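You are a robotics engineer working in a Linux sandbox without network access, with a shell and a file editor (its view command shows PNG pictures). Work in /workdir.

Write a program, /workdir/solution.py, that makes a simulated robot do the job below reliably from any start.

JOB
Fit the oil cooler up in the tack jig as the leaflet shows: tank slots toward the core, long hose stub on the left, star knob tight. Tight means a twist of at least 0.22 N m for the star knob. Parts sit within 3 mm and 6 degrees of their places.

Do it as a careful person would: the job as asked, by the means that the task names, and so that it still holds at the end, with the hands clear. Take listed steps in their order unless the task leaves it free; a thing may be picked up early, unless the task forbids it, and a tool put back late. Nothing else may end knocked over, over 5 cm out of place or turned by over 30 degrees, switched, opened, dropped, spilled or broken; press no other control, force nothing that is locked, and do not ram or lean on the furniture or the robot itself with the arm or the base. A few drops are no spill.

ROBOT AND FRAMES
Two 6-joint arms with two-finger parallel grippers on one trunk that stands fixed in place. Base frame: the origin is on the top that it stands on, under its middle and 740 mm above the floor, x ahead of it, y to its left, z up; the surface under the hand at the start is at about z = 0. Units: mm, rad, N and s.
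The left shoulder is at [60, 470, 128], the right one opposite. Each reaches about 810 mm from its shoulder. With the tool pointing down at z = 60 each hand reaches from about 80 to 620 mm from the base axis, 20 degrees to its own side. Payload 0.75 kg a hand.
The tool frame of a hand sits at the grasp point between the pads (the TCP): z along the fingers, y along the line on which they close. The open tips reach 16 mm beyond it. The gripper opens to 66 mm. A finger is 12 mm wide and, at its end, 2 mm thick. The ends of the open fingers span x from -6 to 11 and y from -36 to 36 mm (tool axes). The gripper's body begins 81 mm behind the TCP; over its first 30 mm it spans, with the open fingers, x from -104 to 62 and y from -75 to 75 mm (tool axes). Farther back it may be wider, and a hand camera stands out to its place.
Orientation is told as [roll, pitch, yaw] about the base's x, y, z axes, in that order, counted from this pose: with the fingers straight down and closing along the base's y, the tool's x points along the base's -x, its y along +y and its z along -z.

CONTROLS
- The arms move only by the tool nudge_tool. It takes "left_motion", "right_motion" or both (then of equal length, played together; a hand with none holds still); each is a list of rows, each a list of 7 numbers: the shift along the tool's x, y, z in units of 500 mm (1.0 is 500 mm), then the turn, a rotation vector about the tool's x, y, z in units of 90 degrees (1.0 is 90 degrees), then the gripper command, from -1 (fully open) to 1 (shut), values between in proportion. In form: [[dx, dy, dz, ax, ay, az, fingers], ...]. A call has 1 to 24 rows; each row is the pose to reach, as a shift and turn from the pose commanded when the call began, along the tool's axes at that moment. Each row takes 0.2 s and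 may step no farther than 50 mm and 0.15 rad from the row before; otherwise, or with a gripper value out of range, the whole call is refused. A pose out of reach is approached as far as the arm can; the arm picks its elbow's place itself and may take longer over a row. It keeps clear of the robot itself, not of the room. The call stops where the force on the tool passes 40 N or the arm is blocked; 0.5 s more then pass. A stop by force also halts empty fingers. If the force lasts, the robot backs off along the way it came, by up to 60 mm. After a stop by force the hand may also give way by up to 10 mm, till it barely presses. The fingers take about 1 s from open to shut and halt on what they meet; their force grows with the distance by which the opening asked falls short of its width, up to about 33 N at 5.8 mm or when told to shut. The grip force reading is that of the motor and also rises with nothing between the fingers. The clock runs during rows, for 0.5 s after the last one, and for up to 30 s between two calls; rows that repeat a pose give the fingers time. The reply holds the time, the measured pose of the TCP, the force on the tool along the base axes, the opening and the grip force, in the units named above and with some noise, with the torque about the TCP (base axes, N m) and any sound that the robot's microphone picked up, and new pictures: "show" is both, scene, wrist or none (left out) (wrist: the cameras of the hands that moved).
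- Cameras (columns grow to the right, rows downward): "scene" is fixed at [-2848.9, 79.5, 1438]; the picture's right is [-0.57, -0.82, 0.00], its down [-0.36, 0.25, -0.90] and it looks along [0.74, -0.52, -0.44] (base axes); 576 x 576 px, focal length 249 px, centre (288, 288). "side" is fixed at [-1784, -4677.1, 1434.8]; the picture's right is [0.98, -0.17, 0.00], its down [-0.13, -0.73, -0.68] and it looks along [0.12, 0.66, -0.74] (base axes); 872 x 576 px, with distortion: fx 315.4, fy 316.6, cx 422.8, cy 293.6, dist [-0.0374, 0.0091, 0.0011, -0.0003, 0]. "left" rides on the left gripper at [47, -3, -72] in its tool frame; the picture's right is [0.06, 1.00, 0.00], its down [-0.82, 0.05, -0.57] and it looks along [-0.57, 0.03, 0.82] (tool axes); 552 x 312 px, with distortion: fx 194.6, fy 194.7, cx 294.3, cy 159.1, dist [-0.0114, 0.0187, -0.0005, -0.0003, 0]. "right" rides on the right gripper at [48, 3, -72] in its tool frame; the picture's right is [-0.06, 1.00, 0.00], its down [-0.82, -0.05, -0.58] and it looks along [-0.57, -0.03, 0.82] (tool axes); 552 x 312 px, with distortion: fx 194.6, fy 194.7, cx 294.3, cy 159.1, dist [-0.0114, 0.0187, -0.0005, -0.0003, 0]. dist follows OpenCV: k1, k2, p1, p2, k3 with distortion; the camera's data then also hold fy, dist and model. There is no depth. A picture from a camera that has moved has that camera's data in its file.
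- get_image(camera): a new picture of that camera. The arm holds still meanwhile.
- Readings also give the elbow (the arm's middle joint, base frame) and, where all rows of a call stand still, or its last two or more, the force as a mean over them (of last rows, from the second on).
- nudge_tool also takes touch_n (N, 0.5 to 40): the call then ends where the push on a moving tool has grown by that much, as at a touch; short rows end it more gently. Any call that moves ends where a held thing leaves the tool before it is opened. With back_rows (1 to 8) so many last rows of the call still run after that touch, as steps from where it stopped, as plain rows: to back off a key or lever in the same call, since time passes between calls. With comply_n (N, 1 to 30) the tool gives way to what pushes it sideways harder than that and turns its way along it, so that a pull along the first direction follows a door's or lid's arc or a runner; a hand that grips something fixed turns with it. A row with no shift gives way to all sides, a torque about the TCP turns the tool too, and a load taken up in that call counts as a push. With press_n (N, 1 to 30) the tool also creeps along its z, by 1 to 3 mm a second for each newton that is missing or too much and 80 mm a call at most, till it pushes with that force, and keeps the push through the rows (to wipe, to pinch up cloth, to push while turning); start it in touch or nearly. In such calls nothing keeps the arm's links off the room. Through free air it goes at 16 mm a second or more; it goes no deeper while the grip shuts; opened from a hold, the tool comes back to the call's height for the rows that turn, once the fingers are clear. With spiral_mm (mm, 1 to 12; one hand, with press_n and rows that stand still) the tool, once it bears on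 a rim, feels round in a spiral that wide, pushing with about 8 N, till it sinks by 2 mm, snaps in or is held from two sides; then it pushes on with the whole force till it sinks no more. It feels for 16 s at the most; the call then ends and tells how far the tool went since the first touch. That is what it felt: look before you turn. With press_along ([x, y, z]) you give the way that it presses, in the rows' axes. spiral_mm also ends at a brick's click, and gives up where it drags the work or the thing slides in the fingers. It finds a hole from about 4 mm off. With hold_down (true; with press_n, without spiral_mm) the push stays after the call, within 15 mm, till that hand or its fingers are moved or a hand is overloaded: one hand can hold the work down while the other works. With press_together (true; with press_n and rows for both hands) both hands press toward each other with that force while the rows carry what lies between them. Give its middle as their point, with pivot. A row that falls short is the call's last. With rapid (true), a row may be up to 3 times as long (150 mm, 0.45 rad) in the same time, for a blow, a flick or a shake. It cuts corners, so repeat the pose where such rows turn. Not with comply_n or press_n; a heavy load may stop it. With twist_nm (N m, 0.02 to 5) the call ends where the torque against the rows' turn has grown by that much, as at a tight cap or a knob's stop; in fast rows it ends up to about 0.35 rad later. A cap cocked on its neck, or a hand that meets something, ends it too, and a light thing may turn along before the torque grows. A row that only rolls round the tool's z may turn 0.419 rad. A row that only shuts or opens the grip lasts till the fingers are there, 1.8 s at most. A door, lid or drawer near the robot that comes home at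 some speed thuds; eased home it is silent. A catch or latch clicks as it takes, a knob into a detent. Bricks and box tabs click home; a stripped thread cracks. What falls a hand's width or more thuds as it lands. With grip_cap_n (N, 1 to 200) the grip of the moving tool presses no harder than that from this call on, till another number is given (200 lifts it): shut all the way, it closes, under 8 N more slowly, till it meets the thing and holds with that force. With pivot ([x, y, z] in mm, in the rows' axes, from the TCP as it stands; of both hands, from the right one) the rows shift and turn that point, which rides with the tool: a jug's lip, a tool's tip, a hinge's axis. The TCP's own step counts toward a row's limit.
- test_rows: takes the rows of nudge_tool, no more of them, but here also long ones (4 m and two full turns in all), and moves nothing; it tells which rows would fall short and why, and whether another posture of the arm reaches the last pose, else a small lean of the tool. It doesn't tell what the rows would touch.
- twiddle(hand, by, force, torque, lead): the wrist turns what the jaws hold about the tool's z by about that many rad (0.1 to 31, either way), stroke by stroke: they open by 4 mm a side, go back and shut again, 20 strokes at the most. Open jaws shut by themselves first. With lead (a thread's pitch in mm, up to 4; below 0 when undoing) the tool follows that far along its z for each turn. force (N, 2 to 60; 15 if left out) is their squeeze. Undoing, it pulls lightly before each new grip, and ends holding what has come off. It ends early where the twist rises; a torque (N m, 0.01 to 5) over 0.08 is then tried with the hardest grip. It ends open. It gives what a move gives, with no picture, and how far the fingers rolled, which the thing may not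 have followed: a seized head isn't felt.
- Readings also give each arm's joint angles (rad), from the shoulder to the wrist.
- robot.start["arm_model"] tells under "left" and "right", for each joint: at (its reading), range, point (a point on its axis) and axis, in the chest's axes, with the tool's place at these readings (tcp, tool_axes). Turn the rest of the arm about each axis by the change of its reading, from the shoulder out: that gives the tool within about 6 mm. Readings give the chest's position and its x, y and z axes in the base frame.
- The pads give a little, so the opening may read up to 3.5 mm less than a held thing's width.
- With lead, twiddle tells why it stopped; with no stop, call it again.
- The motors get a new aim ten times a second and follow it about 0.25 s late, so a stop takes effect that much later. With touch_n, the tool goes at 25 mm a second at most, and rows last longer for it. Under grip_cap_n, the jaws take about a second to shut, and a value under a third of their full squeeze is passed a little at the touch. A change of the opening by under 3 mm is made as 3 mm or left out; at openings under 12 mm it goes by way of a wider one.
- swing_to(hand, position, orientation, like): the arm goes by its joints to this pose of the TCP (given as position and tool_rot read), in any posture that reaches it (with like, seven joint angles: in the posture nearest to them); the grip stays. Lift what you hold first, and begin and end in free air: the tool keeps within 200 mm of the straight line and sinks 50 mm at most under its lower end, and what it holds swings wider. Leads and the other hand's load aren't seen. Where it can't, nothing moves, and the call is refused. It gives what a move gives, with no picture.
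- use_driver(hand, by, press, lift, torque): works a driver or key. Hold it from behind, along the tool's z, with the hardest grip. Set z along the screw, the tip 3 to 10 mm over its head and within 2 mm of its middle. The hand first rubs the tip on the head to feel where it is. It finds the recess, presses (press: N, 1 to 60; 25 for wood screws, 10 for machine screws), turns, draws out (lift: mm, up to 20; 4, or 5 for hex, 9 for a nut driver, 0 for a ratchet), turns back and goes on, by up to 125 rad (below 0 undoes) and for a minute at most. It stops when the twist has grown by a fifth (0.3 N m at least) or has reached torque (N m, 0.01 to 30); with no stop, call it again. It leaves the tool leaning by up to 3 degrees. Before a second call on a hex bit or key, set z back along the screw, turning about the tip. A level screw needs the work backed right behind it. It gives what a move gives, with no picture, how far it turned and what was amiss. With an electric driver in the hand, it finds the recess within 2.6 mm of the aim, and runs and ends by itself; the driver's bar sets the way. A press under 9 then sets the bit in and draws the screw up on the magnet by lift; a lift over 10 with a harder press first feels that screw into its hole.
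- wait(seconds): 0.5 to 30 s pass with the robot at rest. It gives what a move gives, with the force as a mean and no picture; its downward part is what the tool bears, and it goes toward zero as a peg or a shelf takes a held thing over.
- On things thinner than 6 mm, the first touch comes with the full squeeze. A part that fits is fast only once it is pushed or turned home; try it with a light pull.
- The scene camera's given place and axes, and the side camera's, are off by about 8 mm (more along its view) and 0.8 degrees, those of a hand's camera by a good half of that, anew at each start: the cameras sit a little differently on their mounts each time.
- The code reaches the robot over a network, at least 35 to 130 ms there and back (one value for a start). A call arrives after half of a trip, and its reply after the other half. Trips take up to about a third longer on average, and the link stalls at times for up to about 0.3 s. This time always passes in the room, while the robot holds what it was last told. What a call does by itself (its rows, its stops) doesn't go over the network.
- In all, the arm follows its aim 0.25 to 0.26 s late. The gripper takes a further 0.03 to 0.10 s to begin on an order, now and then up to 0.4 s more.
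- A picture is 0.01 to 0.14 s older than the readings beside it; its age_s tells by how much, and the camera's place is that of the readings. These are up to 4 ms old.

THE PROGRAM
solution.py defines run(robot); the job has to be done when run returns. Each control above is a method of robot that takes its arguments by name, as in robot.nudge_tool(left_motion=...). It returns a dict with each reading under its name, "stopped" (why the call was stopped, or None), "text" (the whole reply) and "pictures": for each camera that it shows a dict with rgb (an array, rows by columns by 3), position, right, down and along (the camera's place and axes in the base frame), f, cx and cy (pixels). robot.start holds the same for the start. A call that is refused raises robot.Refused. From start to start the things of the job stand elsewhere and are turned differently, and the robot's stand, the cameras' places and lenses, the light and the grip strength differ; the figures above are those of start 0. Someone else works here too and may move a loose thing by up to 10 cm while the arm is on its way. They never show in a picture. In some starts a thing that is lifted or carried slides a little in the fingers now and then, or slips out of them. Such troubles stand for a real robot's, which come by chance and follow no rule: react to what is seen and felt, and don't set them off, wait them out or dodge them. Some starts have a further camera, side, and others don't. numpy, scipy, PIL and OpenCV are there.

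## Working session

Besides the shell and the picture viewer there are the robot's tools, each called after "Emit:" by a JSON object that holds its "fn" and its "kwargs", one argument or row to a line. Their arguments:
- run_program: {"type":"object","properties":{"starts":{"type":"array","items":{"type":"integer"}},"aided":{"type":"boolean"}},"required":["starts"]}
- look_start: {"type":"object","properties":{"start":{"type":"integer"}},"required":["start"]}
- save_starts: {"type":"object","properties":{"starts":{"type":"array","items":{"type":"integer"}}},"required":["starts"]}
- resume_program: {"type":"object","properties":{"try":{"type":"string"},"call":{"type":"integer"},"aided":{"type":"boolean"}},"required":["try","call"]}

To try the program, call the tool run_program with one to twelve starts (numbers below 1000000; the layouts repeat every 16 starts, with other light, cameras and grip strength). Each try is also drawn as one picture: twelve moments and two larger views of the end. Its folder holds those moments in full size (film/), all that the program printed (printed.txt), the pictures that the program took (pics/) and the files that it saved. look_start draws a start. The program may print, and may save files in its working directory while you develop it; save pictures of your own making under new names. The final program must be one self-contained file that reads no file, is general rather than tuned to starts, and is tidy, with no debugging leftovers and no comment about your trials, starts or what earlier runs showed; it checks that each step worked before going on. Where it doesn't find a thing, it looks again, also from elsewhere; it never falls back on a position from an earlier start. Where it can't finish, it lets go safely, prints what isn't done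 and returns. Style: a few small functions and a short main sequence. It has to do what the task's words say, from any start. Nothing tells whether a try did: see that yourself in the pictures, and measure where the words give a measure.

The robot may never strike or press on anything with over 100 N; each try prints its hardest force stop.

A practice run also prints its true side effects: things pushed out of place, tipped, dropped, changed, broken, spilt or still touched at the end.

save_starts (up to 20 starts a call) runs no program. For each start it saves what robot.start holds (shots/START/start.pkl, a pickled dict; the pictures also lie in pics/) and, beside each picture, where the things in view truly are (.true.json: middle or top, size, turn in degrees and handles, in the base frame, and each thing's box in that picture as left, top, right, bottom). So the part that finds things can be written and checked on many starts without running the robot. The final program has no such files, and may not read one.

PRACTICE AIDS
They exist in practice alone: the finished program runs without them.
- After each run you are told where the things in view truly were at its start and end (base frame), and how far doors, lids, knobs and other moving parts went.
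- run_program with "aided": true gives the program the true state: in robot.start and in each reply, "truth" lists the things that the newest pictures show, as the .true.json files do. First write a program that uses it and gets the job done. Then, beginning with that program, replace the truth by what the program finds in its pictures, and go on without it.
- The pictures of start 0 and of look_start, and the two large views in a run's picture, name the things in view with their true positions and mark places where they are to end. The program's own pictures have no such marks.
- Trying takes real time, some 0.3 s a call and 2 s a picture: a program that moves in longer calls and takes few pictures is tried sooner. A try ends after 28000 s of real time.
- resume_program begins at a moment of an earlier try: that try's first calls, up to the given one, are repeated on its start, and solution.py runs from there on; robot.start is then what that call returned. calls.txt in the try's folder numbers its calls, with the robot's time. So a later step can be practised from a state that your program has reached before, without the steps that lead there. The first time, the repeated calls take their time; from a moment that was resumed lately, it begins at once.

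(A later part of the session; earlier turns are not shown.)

```bash
cd /workdir && wc -l src/*.py && cat src/a_geometry.py src/b_vision.py
```

```text
  243 src/a_geometry.py
  184 src/b_vision.py
  173 src/c_arm.py
  167 src/d_bench.py
   99 src/e_plan.py
  228 src/f_actions.py
  106 src/g_main.py
 1200 total
"""Fits the oil cooler up in its tack jig, guided by the two hand cameras.

Every thing is a wire model that is fitted to the edges in the pictures.  The fingers and the jig calibrate
the cameras and the arms.  Poses are 4 x 4 matrices in the base frame; lengths are in mm, angles in rad.
"""
from collections import Counter, namedtuple
from copy import copy
from functools import cached_property, lru_cache
from itertools import product

import cv2
import numpy as np
from numpy.linalg import inv, norm, solve
from scipy.spatial import ConvexHull
from scipy.spatial.transform import Rotation


NOTES=[] #D
def note(*a): #D
    NOTES.append(' '.join('%.2f'%x if isinstance(x,(float,np.floating)) else str(x) for x in a)) #D
def est(*a): pass #D
def dg(x): return np.r_[x[:3],np.degrees(x[3:])].round(1) #D
def shown(view,*items): NOTES.append((view,items)) #D
class Trouble(Exception):
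    """A step did not work."""


# ---------------------------------------------------------------- poses

def pose(place=(0, 0, 0), axes=np.eye(3)):
    T = np.eye(4)
    T[:3, :3], T[:3, 3] = axes, place
    return T


def shift(x=0, y=0, z=0):
    return pose((x, y, z))


def turn(axis, angle):
    """The turn about axis 0, 1 or 2."""
    i, j, T = (axis + 1) % 3, (axis + 2) % 3, np.eye(4)
    T[i, i], T[i, j], T[j, i], T[j, j] = np.cos(angle), -np.sin(angle), np.sin(angle), np.cos(angle)
    return T


def motion(x):
    """The pose for a shift and a rotation vector."""
    return pose(x[:3], cv2.Rodrigues(np.array(x[3:], float))[0])


def offset(A, B):
    """The shift and rotation vector from A to B, in A's axes."""
    D = inv(A) @ B
    return np.r_[D[:3, 3], Rotation.from_matrix(D[:3, :3]).as_rotvec()]


def motions(xs):
    Ts = np.tile(np.eye(4), (len(xs), 1, 1))
    Ts[:, :3, :3], Ts[:, :3, 3] = Rotation.from_rotvec(xs[:, 3:]).as_matrix(), xs[:, :3]
    return Ts


def apply(T, points):
    return points @ T[:3, :3].T + T[:3, 3]


def apart(A, B):
    return norm(A[:2, 3] - B[:2, 3])


def heading(T):
    return np.arctan2(T[1, 0], T[0, 0])


def level(T):
    """The pose that stands flat on the table under T."""
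    return shift(*T[:2, 3]) @ turn(2, heading(T))


DOWN = turn(1, np.pi)


# ---------------------------------------------------------------- models

class Shape:
    """Points on edges (place, direction, normal if it is a round side's outline, weight) and convex solids."""

    def __init__(self, edges=np.zeros((0, 10)), solids=()):
        self.edges, self.solids = edges, list(solids)

    def __add__(self, other):
        return Shape(np.vstack([self.edges, other.edges]), self.solids + other.solids)

    def at(self, T):
        R, e = T[:3, :3], self.edges
        return Shape(np.c_[apply(T, e[:, :3]), e[:, 3:6] @ R.T, e[:, 6:9] @ R.T, e[:, 9]],
                     [planes @ inv(T) for planes in self.solids])

    @cached_property
    def planes(self):
        return np.vstack(self.solids).astype(np.float32), np.cumsum([0] + [len(s) for s in self.solids[:-1]])

    @cached_property
    def corners(self):
        """The corners of the box round the edges, down to z = 0."""
        points = np.vstack([self.edges[:, :3], (0, 0, 0)])
        return np.array(list(product(*zip(points.min(0), points.max(0)))))

    def gap(self, points):
        """How far the nearest of the points is outside the solids."""
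        planes, first = self.planes
        return np.maximum.reduceat(planes[:, :3] @ points.T.astype(np.float32) + planes[:, 3:], first).min()

    def hides(self, eye, points):
        if not self.solids:
            return np.zeros(len(points), bool)
        planes, first = self.planes
        slope = planes[:, :3] @ (points - eye).T.astype(np.float32) + np.float32(1e-9)
        meet = -(planes @ np.float32([*eye, 1]) + np.float32(0.25))[:, None] / slope
        enter = np.maximum.reduceat(meet * (slope < 0), first)
        return (enter < np.minimum.reduceat(np.where(slope > 0, meet, np.float32(1)), first).clip(None, 1)).any(0)


def union(shapes):
    return sum(shapes, Shape())


def line(a, b, weight=1.0, normal=(0, 0, 0)):
    along = np.subtract(b, a)
    count = max(1, round(norm(along) / 2)) if weight else 0
    places = a + np.outer(np.arange(count) + 0.5, along / max(count, 1))
    return Shape(np.c_[places, np.tile([*along / norm(along), *normal, weight], (count, 1))])


def loop(corners, weight=1.0):
    return union(line(a, b, weight) for a, b in zip(corners, np.roll(corners, -1, 0)))


def rect(x0, x1, y0, y1, z):
    return np.array([[x0, y0, z], [x1, y0, z], [x1, y1, z], [x0, y1, z]], float)


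def circle(x, y, z, radius, angles=np.arange(12) * np.pi / 6):
    return np.c_[x + radius * np.cos(angles), y + radius * np.sin(angles), np.full(len(angles), z)]


def ring(x, y, z, radius, weight=1.0, start=0.0, sweep=2 * np.pi):
    count = max(2, round(max(radius / 2, 1.6) * sweep))
    angles = start + (np.arange(count) + 0.5) * sweep / count
    return Shape(np.c_[circle(x, y, z, radius, angles), circle(0, 0, 0, 1, angles + np.pi / 2),
                       np.tile([0, 0, 0, weight], (count, 1))])


def solid(*corners):
    return Shape(solids=[np.unique(ConvexHull(np.vstack(corners)).equations.round(6), axis=0)])


def prism(lower, upper, top=1.0, side=0.0, bottom=0.0):
    sides = union(line(a, b, side) for a, b in zip(lower, upper))
    return loop(upper, top) + sides + loop(lower, bottom) + solid(lower, upper)


def box(x0, x1, y0, y1, z0, z1, *weights):
    return prism(rect(x0, x1, y0, y1, z0), rect(x0, x1, y0, y1, z1), *weights)


def rod(x, y, z0, z1, radius, weight=1.0):
    sides = union(line((x, y, z0) + radius * n, (x, y, z1) + radius * n, weight, n)
                  for n in circle(0, 0, 0, 1, np.arange(16) * np.pi / 8))
    return sides + solid(circle(x, y, z0, radius), circle(x, y, z1, radius))


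def jig_shape():
    """The jig, with its origin on the table under the core's middle, y along the core and x toward the post."""
    shape = box(-45, 90, -155, 155, 0, 11.8, 1, 0, 0.3) + box(60.4, 79.8, -13.7, 13.7, 12, 98, 1, 0.5, 0.3)
    shape += rod(42, 0, 12, 121, 4, 0.4) + ring(42, 0, 122.5, 3) + rod(70, 0, 98, 110, 3) + ring(70, 0, 112.4, 1.6)
    profile = [(20.7, 12), (34.5, 12), (34.5, 38.1), (24.7, 38.1), (20.7, 32.2)]
    for a, b in product((1, -1), repeat=2):
        shape += prism(*(np.array([(a * x, b * y, z) for x, z in profile]) for y in (40.2, 63.9)), 1, 1, 1)
        shape += rod(a * 11, b * 133, 12, 22, 3, 0.5) + ring(a * 11, b * 133, 24.3, 1.6, 0.5)
    return shape


def knob_shape():
    lobe = ring(14.9, 0, 27, 4.95, 0.7, -1.4, 2.8) + ring(0, 0, 27, 15.2, 0.7, 0.36, 0.33)
    lobe += ring(14.9, 0, 14.8, 6, 1, -1.7, 3.4) + rod(15, 0, 15.3, 25.5, 5.3, 0)
    lobes = union(lobe.at(turn(2, k * np.pi / 3)) for k in range(6))
    return lobes + ring(0, 0, 27, 4.35, 2) + rod(0, 0, 24, 27, 15.2, 0) + rod(0, 0, 0, 24, 10, 0)


def finger_shape(opening):
    """The outline of both fingers in the tool's frame."""
    shape = Shape()
    for side in (1, -1):
        def at(x, y, z):
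            return x, side * (opening / 2 + y), z
        shape += line(at(8.8, 1.7, 13.7), at(17.5, 21.1, -30)) + line(at(-1.1, -0.2, 13.7), at(-18.9, 4.8, -35))
        shape += line(at(8.8, -0.2, 13.7), at(-1.1, -0.2, 13.7), 3)
    return shape


@lru_cache
def hand_points(opening):
    """Points on the outside of the hand, in the tool's frame."""
    def skin(near, far, spacing):
        rims = [np.vstack([np.linspace(a, b, int(np.ptp(far, axis=0).max() / spacing) + 2)
                           for a, b in zip(corners, np.roll(corners, -1, 0))]) for corners in (near, far)]
        return np.vstack(np.linspace(*rims, int((near[0, 2] - far[0, 2]) / spacing) + 2))
    finger = np.vstack([skin(rect(-3, 9, 0, 2.5, TIP), rect(-21, 21, 0, 25, -40), 6),
                        skin(rect(-21, 21, 0, 25, -40), rect(-26, 26, 0, 25, -81), 9)]) + (0, opening / 2, 0)
    body = [(-32, 32, -75, 75, -81, -115), (-104, -32, -28, 28, -92, -140), (32, 62, -20, 20, -62, -110)]
    return np.vstack([finger, finger * (1, -1, 1)]
                     + [skin(rect(*b[:4], b[4]), rect(*b[:4], b[5]), 12) for b in body])


TIP, PAD = 15.0, 3.5        # the fingertips' middle along the tool's z and x
JIG = jig_shape()
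LEAFLET = line((0, -210, 0), (0, 210, 0)) + solid(rect(0, 195, -212, 212, 0), rect(85, 105, -212, 212, 267))
ROBOT = rod(0, 0, 0, 600, 68, 0) + rod(60, 470, 0, 30, 105, 0) + rod(60, -470, 0, 30, 105, 0)
CLUTTER = solid(rect(-200, 900, -900, 900, 0), rect(-200, 900, -900, 900, 65))      # room for things not seen

# levels: heights of the clearest edges.  turns: how many ways round it fits.  width, grip: between the fingers,
# and the fingertips' x and z on it.  depth: how far it goes down from the first touch to its seat.
Kind = namedtuple("Kind", "name levels turns width grip depth shape")
FOOT = Kind("foot plate", (3.7, 16), 1, 33.4, (-13, 7), 12.3,
            box(-31, 31, -20, 20, 0, 3.7) + ring(21, 11, 3.7, 3.7, 2) + ring(21, -11, 3.7, 3.7, 2)
            + box(-27.7, 1.6, -16.7, 16.7, 3.7, 13.7, 0.3)
            + prism(rect(-27.7, 1.6, -16.7, 16.7, 13.7), rect(-26.3, 0.2, -15.3, 15.3, 16.1)))
CORE = Kind("core", (86,), 2, 40, (0, 72), 26, box(-79.7, 79.7, -19.9, 19.9, 0, 86, 1, 0.3, 0.3))
TANK = Kind("tank", (76,), 1, 40, (0, 58), 12,
            box(-18, 18, -19.9, 19.9, 0, 76, 1, 0.3, 0.4) + loop(rect(-15.2, 15.2, -17.2, 17.2, 76)))
LID = Kind("lid", (12,), 2, 40, (0, 6), 6,
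           box(-18.1, 18.1, -19.8, 19.8, 6, 12, 1, 0, 0.2) + ring(0, 0, 12, 9.75) + box(-15, 15, -17, 17, 0, 6, 0))
STUB = Kind("long hose stub", (44,), 12, 18.8, (0, 28), 8,
            ring(0, 0, 44, 6.15) + ring(0, 0, 44, 9.05) + rod(0, 0, 11, 43, 9.6, 0.3)
            + ring(0, 0, 10.2, 13.15) + rod(0, 0, 8, 10.2, 13, 0) + rod(0, 0, 0, 8, 9.4, 0))
BOSS = Kind("short boss", (24,), 12, 26, (0, 12), 8,
            ring(0, 0, 24, 6.1) + ring(0, 0, 24, 12.1) + rod(0, 0, 8, 23.5, 13, 0.2)
            + ring(0, 0, 8, 13, 0.2) + rod(0, 0, 0, 8, 9.4, 0))
STRAP = Kind("strap", (10,), 1, 26, (0, 2.5), 24.5,
             box(-47, 47, -13, 13, 0, 10, 1, 0.3, 0.5) + ring(9, 0, 10, 4.75, 2) + ring(37, 0, 10, 3.75, 2))
KNOB = Kind("star knob", (27,), 6, 38, (PAD, 13), 7, knob_shape())


# ---------------------------------------------------------------- fitting models to pictures

Fit = namedtuple("Fit", "pose quality seen information")


class View:
    """A picture of a hand's camera, with the arm's joint readings and the part that the fingers leave free."""

    def __init__(self, arm, picture):
        self.arm, self.joints, self.opening = arm, arm.joints, arm.opening
        self.image = picture["rgb"] * np.float32(100 / max(np.median(picture["rgb"][:120]), 40))
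        self.focal = np.array([picture["f"], picture["fy"]])
        self.centre = np.array([picture["cx"], picture["cy"]]) - 0.5
        self.distortion = picture["dist"]
        self.update()

    def update(self):
        """Takes the camera's pose and the fingers' place in the picture from the arm's calibration."""
        self.camera = self.arm.true(self.joints) @ self.arm.mount
        self.free = np.ones(self.image.shape[:2], np.uint8)
        outline = np.array([(-1.1, -0.2, 13.7), (8.8, -0.2, 13.7), (8.8, 1.7, 13.7), (18.5, 23, -35), (22, 22, -43)])
        for side in (1, -1):
            corners = np.vstack([(-23, 6, -46), outline]) + (0, self.opening / 2, 0)
            uv = self.project(apply(inv(self.arm.mount), corners * (1, side, 1)))
            uv = np.vstack([uv, uv[-1] + (side * 500, 0), (uv[-1, 0] + side * 500, 999), uv[0] + 5 * (uv[0] - uv[1])])
            cv2.fillPoly(self.free, [uv.round().astype(np.int32)], 0)
        self.free = cv2.erode(self.free, np.ones((7, 7), np.uint8))

    def project(self, points):
        """Pixels of points that are given in the camera's frame."""
        x, y = (points[..., k] / np.maximum(points[..., 2], 1) for k in (0, 1))
        k1, k2, p1, p2 = self.distortion[:4]
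        r = np.minimum(x * x + y * y, 6)
        scale = 1 + k1 * r + k2 * r * r + 2 * p1 * y + 2 * p2 * x
        return np.stack([x * scale + p2 * r, y * scale + p1 * r], -1) * self.focal + self.centre

    def pixels(self, points):
        return self.project(apply(inv(self.camera), points))

    def sample(self, uv, image=None):
        uv = uv.astype(np.float32)
        return cv2.remap(self.image if image is None else image, uv[..., 0], uv[..., 1],
                         cv2.INTER_CUBIC if image is None else cv2.INTER_NEAREST)

    def cells(self, uv):
        """The rows and columns nearest to these pixels."""
        return tuple(uv[..., k].clip(0, self.free.shape[1 - k] - 1).round().astype(int) for k in (1, 0))

    def shows(self, uv, before_fingers=False):
        inside = ((uv > 4) & (uv < np.subtract(self.free.shape[::-1], 5))).all(-1)
        return inside & ((self.free[self.cells(uv)] > 0) | before_fingers)

    @cached_property
    def edge_maps(self):
        """For eight directions, how clearly each pixel lies near an edge with that normal."""
        strength, angle = edge_field(cv2.GaussianBlur(self.image, (0, 0), 0.7))
        energies = (strength * np.maximum(2 * np.cos(angle - k * np.pi / 4) - 1, 0) for k in range(8))
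        return np.array([cv2.GaussianBlur(e / (e + 36), (0, 0), 1.4) for e in energies])

    def visible(self, shape, T, others):
        """The shape's visible edge points, with their pixels, their normals in the picture and their weights."""
        to_camera, eye = inv(self.camera) @ T, (inv(T) @ self.camera)[:3, 3]
        edges, sight = shape.edges, shape.edges[:, :3] - eye
        edges = edges[abs((edges[:, 6:9] * sight).sum(1)) < 0.195 * norm(sight, axis=1)]
        inside = apply(to_camera, edges[:, :3])
        between = abs(apply(self.arm.mount, inside)[:, 1]) < self.opening / 2 + 1.5
        edges = edges[self.shows(self.project(inside), between) & (inside[:, 2] > 15)]
        edges = edges[~shape.hides(eye, edges[:, :3]) & ~others.hides(self.camera[:3, 3], apply(T, edges[:, :3]))]
        uv = self.project(apply(to_camera, edges[:, :3]))
        along = self.project(apply(to_camera, edges[:, :3] + edges[:, 3:6])) - uv
        length = norm(along, axis=1) + 1e-9
        return edges[:, :3], uv, along[:, ::-1] * (1, -1) / length[:, None], edges[:, 9] * np.minimum(length, 1)

    def match(self, shape, T, others, reach):
        """For each visible point: how its pixel follows the pose, how far off the edge is, and two weights."""
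        points, uv, normal, weight = self.visible(shape, T, others)
        if not len(points):
            return np.zeros((0, 9))
        steps = np.arange(-reach - 1, reach + 1.1, 0.5)
        across = uv[:, None] + steps[:, None] * normal[:, None]
        profile = sum(self.sample(across + k * normal[:, None, ::-1] * (1, -1)) for k in (-1, 0, 1)) / 3
        slope, steps = norm(profile[:, 2:] - profile[:, :-2], axis=2), steps[2:-2]
        a, b, c = slope[:, :-2], slope[:, 1:-1], slope[:, 2:]
        peaks = b * (b >= a) * (b > c)
        best = np.arange(len(b)), (peaks * np.exp(-(steps / reach) ** 2)).argmax(1)
        error = steps[best[1]] + 0.25 * (a - c)[best] / np.minimum((a - 2 * b + c)[best], -1e-6)
        to_camera = inv(self.camera) @ T
        inside = apply(to_camera, points)
        pull = normal * self.focal / inside[:, 2:]
        pull = np.c_[pull, -(pull * inside[:, :2]).sum(1) / inside[:, 2]] @ to_camera[:3, :3]
        clear = peaks[best] ** 2 / (peaks[best] ** 2 + 100)
        return np.c_[pull, np.cross(points, pull), error * (clear > 0), weight * clear, weight]

    def score(self, shape, T, others, changes):
        """How well the shape's edges meet the picture's after each of the changes of its pose."""
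        points, _, normal, weight = self.visible(shape, T, others)
        every = slice(None, None, len(points) // 250 + 1)
        direction = (np.arctan2(normal[every, 1], normal[every, 0]) * 8 / np.pi).round().astype(int) % 8
        moved = (inv(self.camera) @ T @ changes).astype(np.float32)
        uv = self.project(points[every].astype(np.float32) @ moved[:, :3, :3].transpose(0, 2, 1) + moved[:, None, :3, 3])
        return self.edge_maps[(direction, *self.cells(uv))] @ weight[every]


def edge_field(image):
    """The energy of the colour gradient and twice its direction."""
    gx, gy = cv2.Sobel(image, -1, 1, 0) / 8, cv2.Sobel(image, -1, 0, 1) / 8
    return cv2.cartToPolar((gx * gx - gy * gy).sum(2), 2 * (gx * gy).sum(2))


def refine(views, shape, T, expected, spread, others=Shape(), reaches=(4, 3, 2, 2)):
    """Moves the shape from T onto the edges; spread tells how far it may be from the expected pose."""
    prior = np.diag(np.array(spread, float) ** -2)
    for reach in reaches:
        rows = np.vstack([view.match(shape, T, others, reach) for view in views])
        slopes, error, step = rows[:, :6], rows[:, 6], np.zeros(6)
        for _ in range(4):
            weight = rows[:, 7] / (1 + ((error - slopes @ step) / (0.3 * reach)) ** 2) ** 2
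            information = slopes.T @ (slopes * weight[:, None])
            step = solve(information + prior, slopes.T @ (weight * error) - prior @ offset(expected, T))
        T = T @ motion(step)
    return Fit(T, weight.sum() / (rows[:, 8].sum() + 3), rows[:, 8].sum(), information)


def locate(view, shape, expected, spread, others=Shape()):
    """The best fit of the shape, searched for coarsely and then finely within the spread round the expected pose."""
    draws = np.random.default_rng(0).normal(size=(3000, 6)) * spread
    coarse = draws[np.argsort(-view.score(shape, expected, others, motions(draws)))[:20]]
    fine = coarse[:, None] + 0.15 * draws[:100]
    scores = view.score(shape, expected, others, motions(fine.reshape(-1, 6))).reshape(20, 100)
    best = fine[range(20), scores.argmax(1)][np.argsort(-scores.max(1))[:3]]
    fits = [refine([view], shape, T, expected, spread, others) for T in (expected, *expected @ motions(best))]
    return max(fits, key=lambda fit: fit.quality * np.sqrt(fit.seen))


def sight(view, shape, spread, others=Shape()):
    """The camera's true pose, from a shape whose place in the base frame is known."""
    fit = locate(view, shape.at(inv(view.camera)), view.camera, spread, others)
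    return fit._replace(pose=view.camera @ inv(fit.pose) @ view.camera)


# ---------------------------------------------------------------- searching the table

CELL = 2.0
TABLE_X, TABLE_Y = np.meshgrid(np.arange(-30, 680, CELL), np.arange(-500, 600, CELL), indexing="ij")


def from_above(view, z):
    """The picture as laid on the level plane at height z, and how well it shows each cell."""
    points = np.dstack([TABLE_X, TABLE_Y, np.full_like(TABLE_X, z)]).astype(np.float32)
    uv, rays = view.pixels(points), points - view.camera[:3, 3].astype(np.float32)
    steepness = -rays[..., 2] / norm(rays, axis=2)
    return view.sample(uv), (view.shows(uv) * (steepness - 0.5).clip(0, 0.3)).astype(np.float32)


def edge_plan(views, z):
    """The edges on which the views agree at height z, as two maps: cosine and sine of twice their direction."""
    total, count = 0, 0.1
    for view in views:
        image, weight = from_above(view, z)
        energy, angle = edge_field(image)
        strength = weight * energy / (energy + 25)
        total, count = total + np.dstack([strength * np.cos(angle), strength * np.sin(angle)]), count + weight
    return cv2.GaussianBlur(total / count[..., None], (0, 0), 0.7)


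def candidates(plans, shape, yaws, count):
    """The poses on the table, with their scores, at which the shape's level edges fit the edge plans best."""
    level = abs(shape.edges[:, 5]) < 0.1
    layers = [Shape(shape.edges[level & (abs(shape.edges[:, 2] - z) < 1.2)]) for z in plans]
    half, scores = int(norm(shape.edges[:, :2], axis=1).max() / CELL) + 1, []
    for yaw in yaws:
        score = 0
        for layer, plan in zip(layers, plans.values()):
            edges, kernel = layer.at(turn(2, yaw)).edges, np.zeros((2 * half + 1, 2 * half + 1, 2), np.float32)
            angle, cells = 2 * np.arctan2(-edges[:, 4], edges[:, 3]), (edges[:, :2] / CELL + half).round().astype(int)
            np.add.at(kernel, tuple(cells.T), np.c_[np.cos(angle), np.sin(angle)] * edges[:, 9:])
            score += sum(cv2.filter2D(plan[..., k], -1, kernel[..., k]) for k in (0, 1))
        scores.append(score / np.float32(union(layers).edges[:, 9].sum()))
    best, which = np.max(scores, 0), np.argmax(scores, 0)
    peaks = np.argwhere(best == cv2.dilate(best, np.ones((15, 15))))
    peaks = peaks[np.argsort(-best[tuple(peaks.T)])[:count]]
    return [(best[i, j], shift(TABLE_X[i, j], TABLE_Y[i, j]) @ turn(2, yaws[which[i, j]])) for i, j in peaks]
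```

```bash
cd /workdir && cat src/c_arm.py src/d_bench.py
```

```text
# ---------------------------------------------------------------- the arms

UPPER_ARM, ELBOW_LEAD, FOREARM, HAND = 305.94, np.arctan(0.2), 300.0, 199.7
JOINT_MIN = np.array([-2.7, -1.8, 0.38, -1.7, 0.1, -3.03])
JOINT_MAX = np.array([2.7, 1.21, 3.09, 1.7, 2.19, 3.03])
SLACK = np.array([2, 11, 7, 4, 6, 3]) / 1000        # how far friction holds each joint back
SAG = np.array([0, 17, 8, 0, 0, 0]) / 1000          # how far weight draws it on
FULL_OPENING = 66.0


def forward(shoulder, q):
    return (pose(shoulder) @ turn(2, q[0]) @ turn(1, q[1]) @ shift(60, 0, 300) @ turn(1, q[2] - np.pi / 2)
            @ shift(FOREARM) @ turn(0, q[3]) @ turn(1, q[4]) @ turn(0, q[5]) @ shift(HAND) @ turn(1, np.pi / 2))


def inverse(shoulder, T):
    wrist = T[:3, 3] - HAND * T[:3, 2] - shoulder
    span = min(norm(wrist), UPPER_ARM + FOREARM - 0.01)
    lead = np.arccos((UPPER_ARM ** 2 + span ** 2 - FOREARM ** 2) / (2 * UPPER_ARM * span))
    bend = np.arccos((span ** 2 - UPPER_ARM ** 2 - FOREARM ** 2) / (2 * UPPER_ARM * FOREARM))
    q = np.arctan2(wrist[1], wrist[0]), np.arctan2(norm(wrist[:2]), wrist[2]) - lead - ELBOW_LEAD, bend + ELBOW_LEAD
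    M = (turn(2, q[0]) @ turn(1, q[1] + q[2] - np.pi / 2)).T[:3, :3] @ T[:3, :3] @ turn(1, -np.pi / 2)[:3, :3]
    return np.r_[q, np.arctan2(M[1, 0], -M[2, 0]), np.arccos(M[0, 0].clip(-1, 1)), np.arctan2(M[0, 1], M[0, 2])]


def camera_pose(picture):
    axes = np.c_[picture["right"], picture["down"], picture["along"]]
    return pose(picture["position"], Rotation.from_matrix(axes).as_matrix())


class Arm:
    """One arm.  Its poses are true ones: the readings with the calibrated joint errors added."""

    def __init__(self, robot, side):
        self.robot, self.side = robot, side
        self.sign = 1 if side == "left" else -1
        self.shoulder = np.array([60.0, 470 * self.sign, 128])
        self.errors, self.trim, self.grip = np.zeros(6), -SAG, FULL_OPENING
        self.aim, self.wanted, self.load, self.tried = self.read(robot.start), None, None, []
        self.mount = self.given_mount = inv(self.aim) @ camera_pose(robot.start["pictures"][side])

    def read(self, reply):
        axes = Rotation.from_euler("xyz", reply[self.side + "_tool_rot"]).as_matrix()
        reading = pose(reply[self.side + "_position"], axes) @ DOWN
        self.joints, self.opening = inverse(self.shoulder, reading), reply[self.side + "_grip_width"]
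        self.twist = reply[self.side + "_wrist_torque"][2]
        return reading

    def true(self, joints):
        return forward(self.shoulder, joints + self.errors)

    @property
    def tool(self):
        return self.true(self.joints)

    def solve(self, T):
        return inverse(self.shoulder, T) - self.errors

    def reaches(self, T, margin=0.1):
        q = self.solve(T)
        return (q > JOINT_MIN + margin).all() and (q < JOINT_MAX - margin).all()

    def look(self):
        """Takes a picture.  After settle, it also learns how far the joints have fallen short."""
        picture = self.robot.get_image(camera=self.side)["pictures"][self.side]
        self.joints = (self.joints + inverse(self.shoulder, camera_pose(picture) @ inv(self.given_mount))) / 2
        if self.wanted is not None:
            short, self.wanted = (self.wanted - self.joints).clip(-0.03, 0.03), None
            self.trim = self.trim + short - 0.4 * short.clip(-0.003, 0.003)
        return View(self, picture)

    def nudge(self, poses, **options):
        """Commands these poses, one row each.  Returns why the arm stopped short, or None."""
        fingers = 1 - 2 * self.grip / FULL_OPENING
        rows = np.array([[*offset(self.aim, T) / np.repeat([500, np.pi / 2], 3), fingers] for T in poses])
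        reply = self.robot.nudge_tool(**{self.side + "_motion": rows.round(9).tolist()}, **options)
        reading = self.read(reply)
        self.aim, self.wanted = reading if reply["stopped"] or "press_n" in options else poses[-1], None
        if "out of reach" in reply["text"]:
            self.aim = forward(self.shoulder, self.joints + self.trim)
            raise Trouble("the %s arm does not reach far enough" % self.side)
        if self.load and not self.holds(self.load.kind):
            lost, self.load = self.load, None
            raise Trouble("the %s has left the hand" % lost.kind.name)
        return reply["stopped"]

    def play(self, path, pace=1.0, **options):
        """Commands these joint angles one after the other.  Returns why the arm stopped short, or None."""
        poses, last = [], inverse(self.shoulder, self.aim)
        for q in np.clip(path, JOINT_MIN, JOINT_MAX):
            course = [forward(self.shoulder, between) for between in np.linspace(last, q, 9)]
            steps = np.array([offset(a, b) for a, b in zip(course, course[1:])]) / np.repeat([45, 0.14], 3)
            count = int(8 * norm(steps.reshape(-1, 3), axis=1).max() / pace) + 1
            poses += [forward(self.shoulder, between) for between in np.linspace(last, q, count + 1)[1:]]
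            last = q
        for first in range(0, len(poses), 24):
            stopped = self.nudge(poses[first:first + 24], **options)
            if stopped:
                return stopped
        return None

    def go(self, path):
        if self.play(path):
            raise Trouble("the %s arm met something on its way" % self.side)

        self.grip = min(opening, FULL_OPENING)
        self.nudge([self.aim] * 5)

    def holds(self, kind):
        return -7 < self.opening - kind.width < 4

    def lead(self, T):
        """How far each joint's command has to be ahead while the tool sinks at T."""
        return SLACK * np.where(self.solve(T) - self.solve(shift(z=2) @ T) > -2e-4, 1, -1)

    def settle(self, T, way=()):
        """Comes down on T slowly, with every joint's slack taken up the same way."""
        q, lead = self.solve(T) + self.trim, self.lead(T)
        back = self.solve(shift(z=4) @ T) + self.trim - 0.003 * np.sign(lead)
        if not self.reaches(T, 0):
            raise Trouble("the %s arm does not reach far enough" % self.side)
        self.go([*way, *[back - 1.5 * lead] * 3, *np.linspace(back, q, 4) + lead, q + lead])
        self.wanted = self.solve(T)

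    def sink(self, T, depth, step):
        """Goes straight down from T, step mm at a time, while the hand follows.  Returns how far it falls short."""
        lead, done = self.trim + self.lead(T), 0
        for reach in np.linspace(0, depth, int(np.ceil(depth / step / 5)) + 1)[1:]:
            stopped = self.play([self.solve(shift(z=-z) @ T) + lead for z in (*np.linspace(done, reach, 6)[1:], reach)])
            if stopped or self.tool[2, 3] > T[2, 3] - reach + 7:
                break
            done = reach
        return self.tool[2, 3] - T[2, 3] + depth

    def feel_in(self):
        """Presses lightly and feels round in a spiral till the load sinks into its seat."""
        self.rise(-1, -1)
        self.nudge([self.aim] * 2, press_n=6, spiral_mm=4, press_along=(-self.tool[2, :3]).tolist())

    def rise(self, *heights):
        """Goes straight up through these heights above where the hand is; about height 0 it stops pressing."""
        start = self.tool
        self.go([self.solve(self.raised(start, start[2, 3] + z)) + self.trim for z in heights])

    def raised(self, T, z):
        """T at height z, drawn in toward the shoulder if it would be out of reach."""
        T = shift(z=z - T[2, 3]) @ T
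        wrist = T[:3, 3] - HAND * T[:3, 2] - self.shoulder
        return shift(*wrist[:2] * min(0, np.sqrt(594 ** 2 - wrist[2] ** 2) / norm(wrist[:2]) - 1)) @ T

    def climb(self, T, z, detour):
        """The joint angles from T up to height z and then, if that is near the trunk, away from it by the detour."""
        rise = max(z - T[2, 3], 0)
        poses = [self.raised(T, T[2, 3] + h) for h in np.linspace(0, rise, int(rise / 30) + 2)]
        poses.append(self.raised(shift(detour * (norm(T[:2, 3]) < 260)) @ T, T[2, 3] + rise))
        return np.unwrap([self.solve(P) for P in poses], axis=0).clip(JOINT_MIN, JOINT_MAX)

    def route(self, goal, obstacles):
        """The commands for the lowest way up, across and down to the goal that keeps the hand and its load clear."""
        start, points, obstacles = self.tool, hand_points(max(self.grip, round(self.opening))), obstacles + CLUTTER
        if self.load:
            points = np.vstack([points, self.load.shape.edges[:, :3], apply(self.load.pose, self.load.kind.shape.corners)])
        for margin, z, detour in product((12, 1), np.arange(95, 330, 15), (0, 120)):
            up, down = self.climb(start, z, detour), self.climb(goal, z, detour)[::-1]
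            corners = [*up[-2:], *down[:2]]
            across = np.vstack([np.linspace(a, b, int(abs(a - b).max() / 0.05) + 2) for a, b in zip(corners, corners[1:])])
            if all(obstacles.gap(apply(shift(z=-15) @ self.true(q), points)) > margin for q in across):
                self.last_route=(margin,z,detour) #D
                return np.vstack([up[1:], down[:-1]]) + self.trim
        raise Trouble("there is no free way for the %s arm" % self.side)


# ---------------------------------------------------------------- what stands on the bench

SURVEY = [(200, -76, 280, 20, 10), (330, -72, 280, 20, -40), (480, -64, 230, 0, 0), (450, -45, 270, 0, -10),
          (400, -36, 270, 10, -30), (420, -25, 270, 10, 10), (350, -30, 270, 20, 40), (330, -12, 280, 20, -30),
          (180, -12, 280, 20, 0)]
ON_JIG = 8                              # a part that stands higher than this is on the jig
FLAT = 3, 3, 0.01, 1e-4, 1e-4, 0.1      # how far a thing that stands on the table may be from a first guess


def outlook(arm, radius, bearing, z, tilt, yaw):
    """A tool pose round the arm's shoulder; the angles are in degrees."""
    return (shift(*arm.shoulder[:2], z) @ turn(2, arm.sign * np.radians(bearing)) @ shift(radius)
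            @ turn(2, arm.sign * np.radians(yaw)) @ turn(1, np.radians(tilt)) @ DOWN)


def jig_guesses(views, yaws):
    return [T for _, T in candidates({12: cv2.GaussianBlur(edge_plan(views, 12), (0, 0), 2)}, JIG, yaws, 3)]


def root_information(fit, floor):
    """The matrix that weighs a pose's difference from a fit, which is trusted no better than floor."""
    covariance = inv(fit.information / 4 + np.diag(np.repeat([1e-4, 10.0], 3))) + np.diag(np.repeat(floor, 3) ** 2)
    return np.linalg.cholesky(inv(covariance)).T


class Part:
    """A part with its pose.  While it is held, that is in the tool's frame, and grip is the tool's intended pose on it.

    A tank is not sure until it has been seen on which side its slots are.
    """

    def __init__(self, kind, T):
        self.kind, self.pose, self.grip, self.sure = kind, T, None, kind is not TANK

    @property
    def shape(self):
        return self.kind.shape.at(self.pose)


class Bench:
    def __init__(self, robot):
        self.arms = [Arm(robot, "left"), Arm(robot, "right")]
        self.jig, self.leaflet, self.loose, self.fitted = None, Shape(), [], []
        self.sightings, self.mounts = [], {}

    def survey(self, arm, variation):
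        """Pictures of the arm's side of the table; each variation takes them from other places."""
        views, change, arm.grip = [], np.multiply((-25, 4, 0, 0, 20), np.sin(2.2 * variation)), FULL_OPENING
        for place in [*SURVEY[:-1] + change, SURVEY[-1]]:
            arm.go([arm.solve(outlook(arm, *place)) + arm.trim] * 3)
            views.append(arm.look())
        return views

    def find_mount(self, arm, views):
        """Where the camera sits on the hand, from the fingers in the mean of the pictures."""
        mean = copy(views[0])
        mean.image, mean.camera = np.mean([view.image for view in views], 0), arm.given_mount
        mean.free = np.ones_like(mean.free)
        for spread in ((4, 4, 9), (2, 2, 4)):
            fit = sight(mean, finger_shape(mean.opening), [*spread, 0.005, 0.005, 0.005])
            mean.camera = fit.pose
        note('mount',arm.side,fit.quality,offset(arm.given_mount,fit.pose)) #D
        arm.mount, self.mounts[arm] = fit.pose, (fit.pose, root_information(fit, (0.15, 0.001)))
        for view in views:
            view.update()

    def find_jig(self, views):
        """The jig's pose as one arm's views have it, with each view's true camera pose for that jig."""
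        best = None
        for T in jig_guesses(views, np.radians(np.arange(0, 360, 4))):
            near = sorted(views, key=lambda view: -view.visible(JIG, T, Shape())[3].sum())[:4]
            fits = [sight(view, JIG.at(T), np.repeat([8, 0.025], 3)) for view in near]
            worth = sum(fit.seen * fit.quality ** 2 for fit in fits)
            note('  jig?',T[:2,3],round(worth),np.array([f.quality for f in fits])) #D
            if best is None or worth > best[0]:
                best = worth, T, zip(near, fits)
        self.jig = best[1]
        for view, fit in best[2]:
            self.note_sighting(view, fit)

    def note_sighting(self, view, fit):
        if fit.quality > 0.38 and fit.seen > 80:
            self.sightings.append((view.arm, view.joints, inv(self.jig) @ fit.pose, root_information(fit, (0.7, 0.002))))

    def calibrate(self):
        """Finds the joints' errors, the cameras' mounts and the jig's place that explain all sightings of the jig."""
        def misfit(x):
            self.jig, priors = shift(*x[:2]) @ turn(2, x[2]), []
            for arm, values in zip(self.arms, x[3:].reshape(2, 12)):
                mount, root = self.mounts[arm]
                arm.errors, arm.mount = values[:6], mount @ motion(values[6:])
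                priors += [values[:6] / 0.04, root @ values[6:]]
            return np.array(priors + [root @ offset(self.jig @ camera, arm.true(joints) @ arm.mount)
                                      for arm, joints, camera, root in self.sightings])

        x = np.r_[self.jig[:2, 3], heading(self.jig),
                  np.ravel([[arm.errors, offset(self.mounts[arm][0], arm.mount)] for arm in self.arms])]
        for tolerance in (50, 10, 4, 4):
            error = misfit(x)
            weight = np.repeat(1 / np.hypot(1, norm(error, axis=1) / tolerance), 6)
            slopes = np.array([(misfit(x + step) - error).ravel() / 1e-5 for step in 1e-5 * np.eye(len(x))]).T
            x = x - np.linalg.lstsq(slopes * weight[:, None], error.ravel() * weight, rcond=None)[0]
        r=misfit(x) #D
        misfit(x)
        note('cal',self.jig[:2,3],np.degrees(x[2]).round(2),norm(r,axis=1).round(1),[(a.errors*1000).round() for a in self.arms],*[offset(self.mounts[a][0], a.mount)*[1,1,1,1e3,1e3,1e3] for a in self.arms]) #D

    def get_bearings(self, views):
        """Calibrates the arms and finds the jig and the leaflet."""
        self.sightings = []
        for arm in self.arms:
            own = [view for view in views if view.arm is arm]
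            self.find_mount(arm, own)
            self.find_jig(own)
        self.calibrate()
        self.sightings = []
        for view in views:
            view.update()
            self.note_sighting(view, sight(view, JIG.at(self.jig), np.repeat([2, 0.005], 3)))
        if any(sum(sighting[0] is arm for sighting in self.sightings) < 3 for arm in self.arms):
            self.jig = None
            raise Trouble("the jig is not found")
        self.calibrate()
        for view in views:
            view.update()
        self.find_leaflet(views)

    def follow_jig(self, views):
        """Finds the jig anew, in case it has been pushed along with what is fitted in it."""
        work, yaws = self.work().at(inv(self.jig)), heading(self.jig) + np.radians(np.arange(-32, 33, 4))
        guesses = self.jig, jig_guesses(views, yaws)[0]
        fits = [refine(views, work, T, T, FLAT, reaches=(6, 4, 3, 2, 2)) for T in guesses]
        jig = max(fits, key=lambda fit: fit.quality).pose
        note('follow',[f.quality for f in fits],dg(offset(self.jig,jig))) #D
        for part in self.fitted:
            part.pose = jig @ inv(self.jig) @ part.pose
        self.jig = jig

    def work(self, but=None):
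        """The jig with all that is fitted in it."""
        jig = Shape() if self.jig is None else JIG.at(self.jig)
        return jig + union(part.shape for part in self.fitted if part is not but)

    def things(self, but=None):
        return self.work(but) + self.leaflet + ROBOT + union(part.shape for part in self.loose if part is not but)

    def find_leaflet(self, views):
        for score, T in candidates({0: edge_plan(views, 0)}, LEAFLET, np.radians(np.arange(-40, 41, 2)), 1):
            if score > 0.6 and apart(T, self.jig) > 200:
                self.leaflet = LEAFLET.at(T)

    def find_parts(self, views, kinds):
        """Finds parts of these kinds on the table, the clearest first.  A part that lies on the jig is kept as known."""
        self.loose = [part for part in self.loose if part.pose[2, 3] > ON_JIG]
        plans, found = {z: edge_plan(views, z) for kind in kinds for z in kind.levels}, []
        for kind in {kind.name: kind for kind in kinds}.values():
            step = 4 / norm(kind.shape.edges[:, :2], axis=1).max()
            yaws = np.arange(0, 2 * np.pi / kind.turns, step if kind.turns < 12 else 1)
            found += [(score, kind, T) for score, T in candidates({z: plans[z] for z in kind.levels}, kind.shape, yaws, 6)]
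        wanted = Counter(kind.name for kind in kinds) - Counter(part.kind.name for part in self.loose)
        for score, kind, T in sorted(found, key=lambda entry: -entry[0]):
            middle = apply(T, kind.shape.edges[:, :3] * (0.6, 0.6, 0.5))
            if wanted[kind.name] and score > 0.36 and self.things().gap(middle) > 0:
                self.loose.append(Part(kind, refine(views, kind.shape, T, T, FLAT).pose))
                wanted[kind.name] -= 1
                note('found',kind.name,score,T[:2,3]) #D
```

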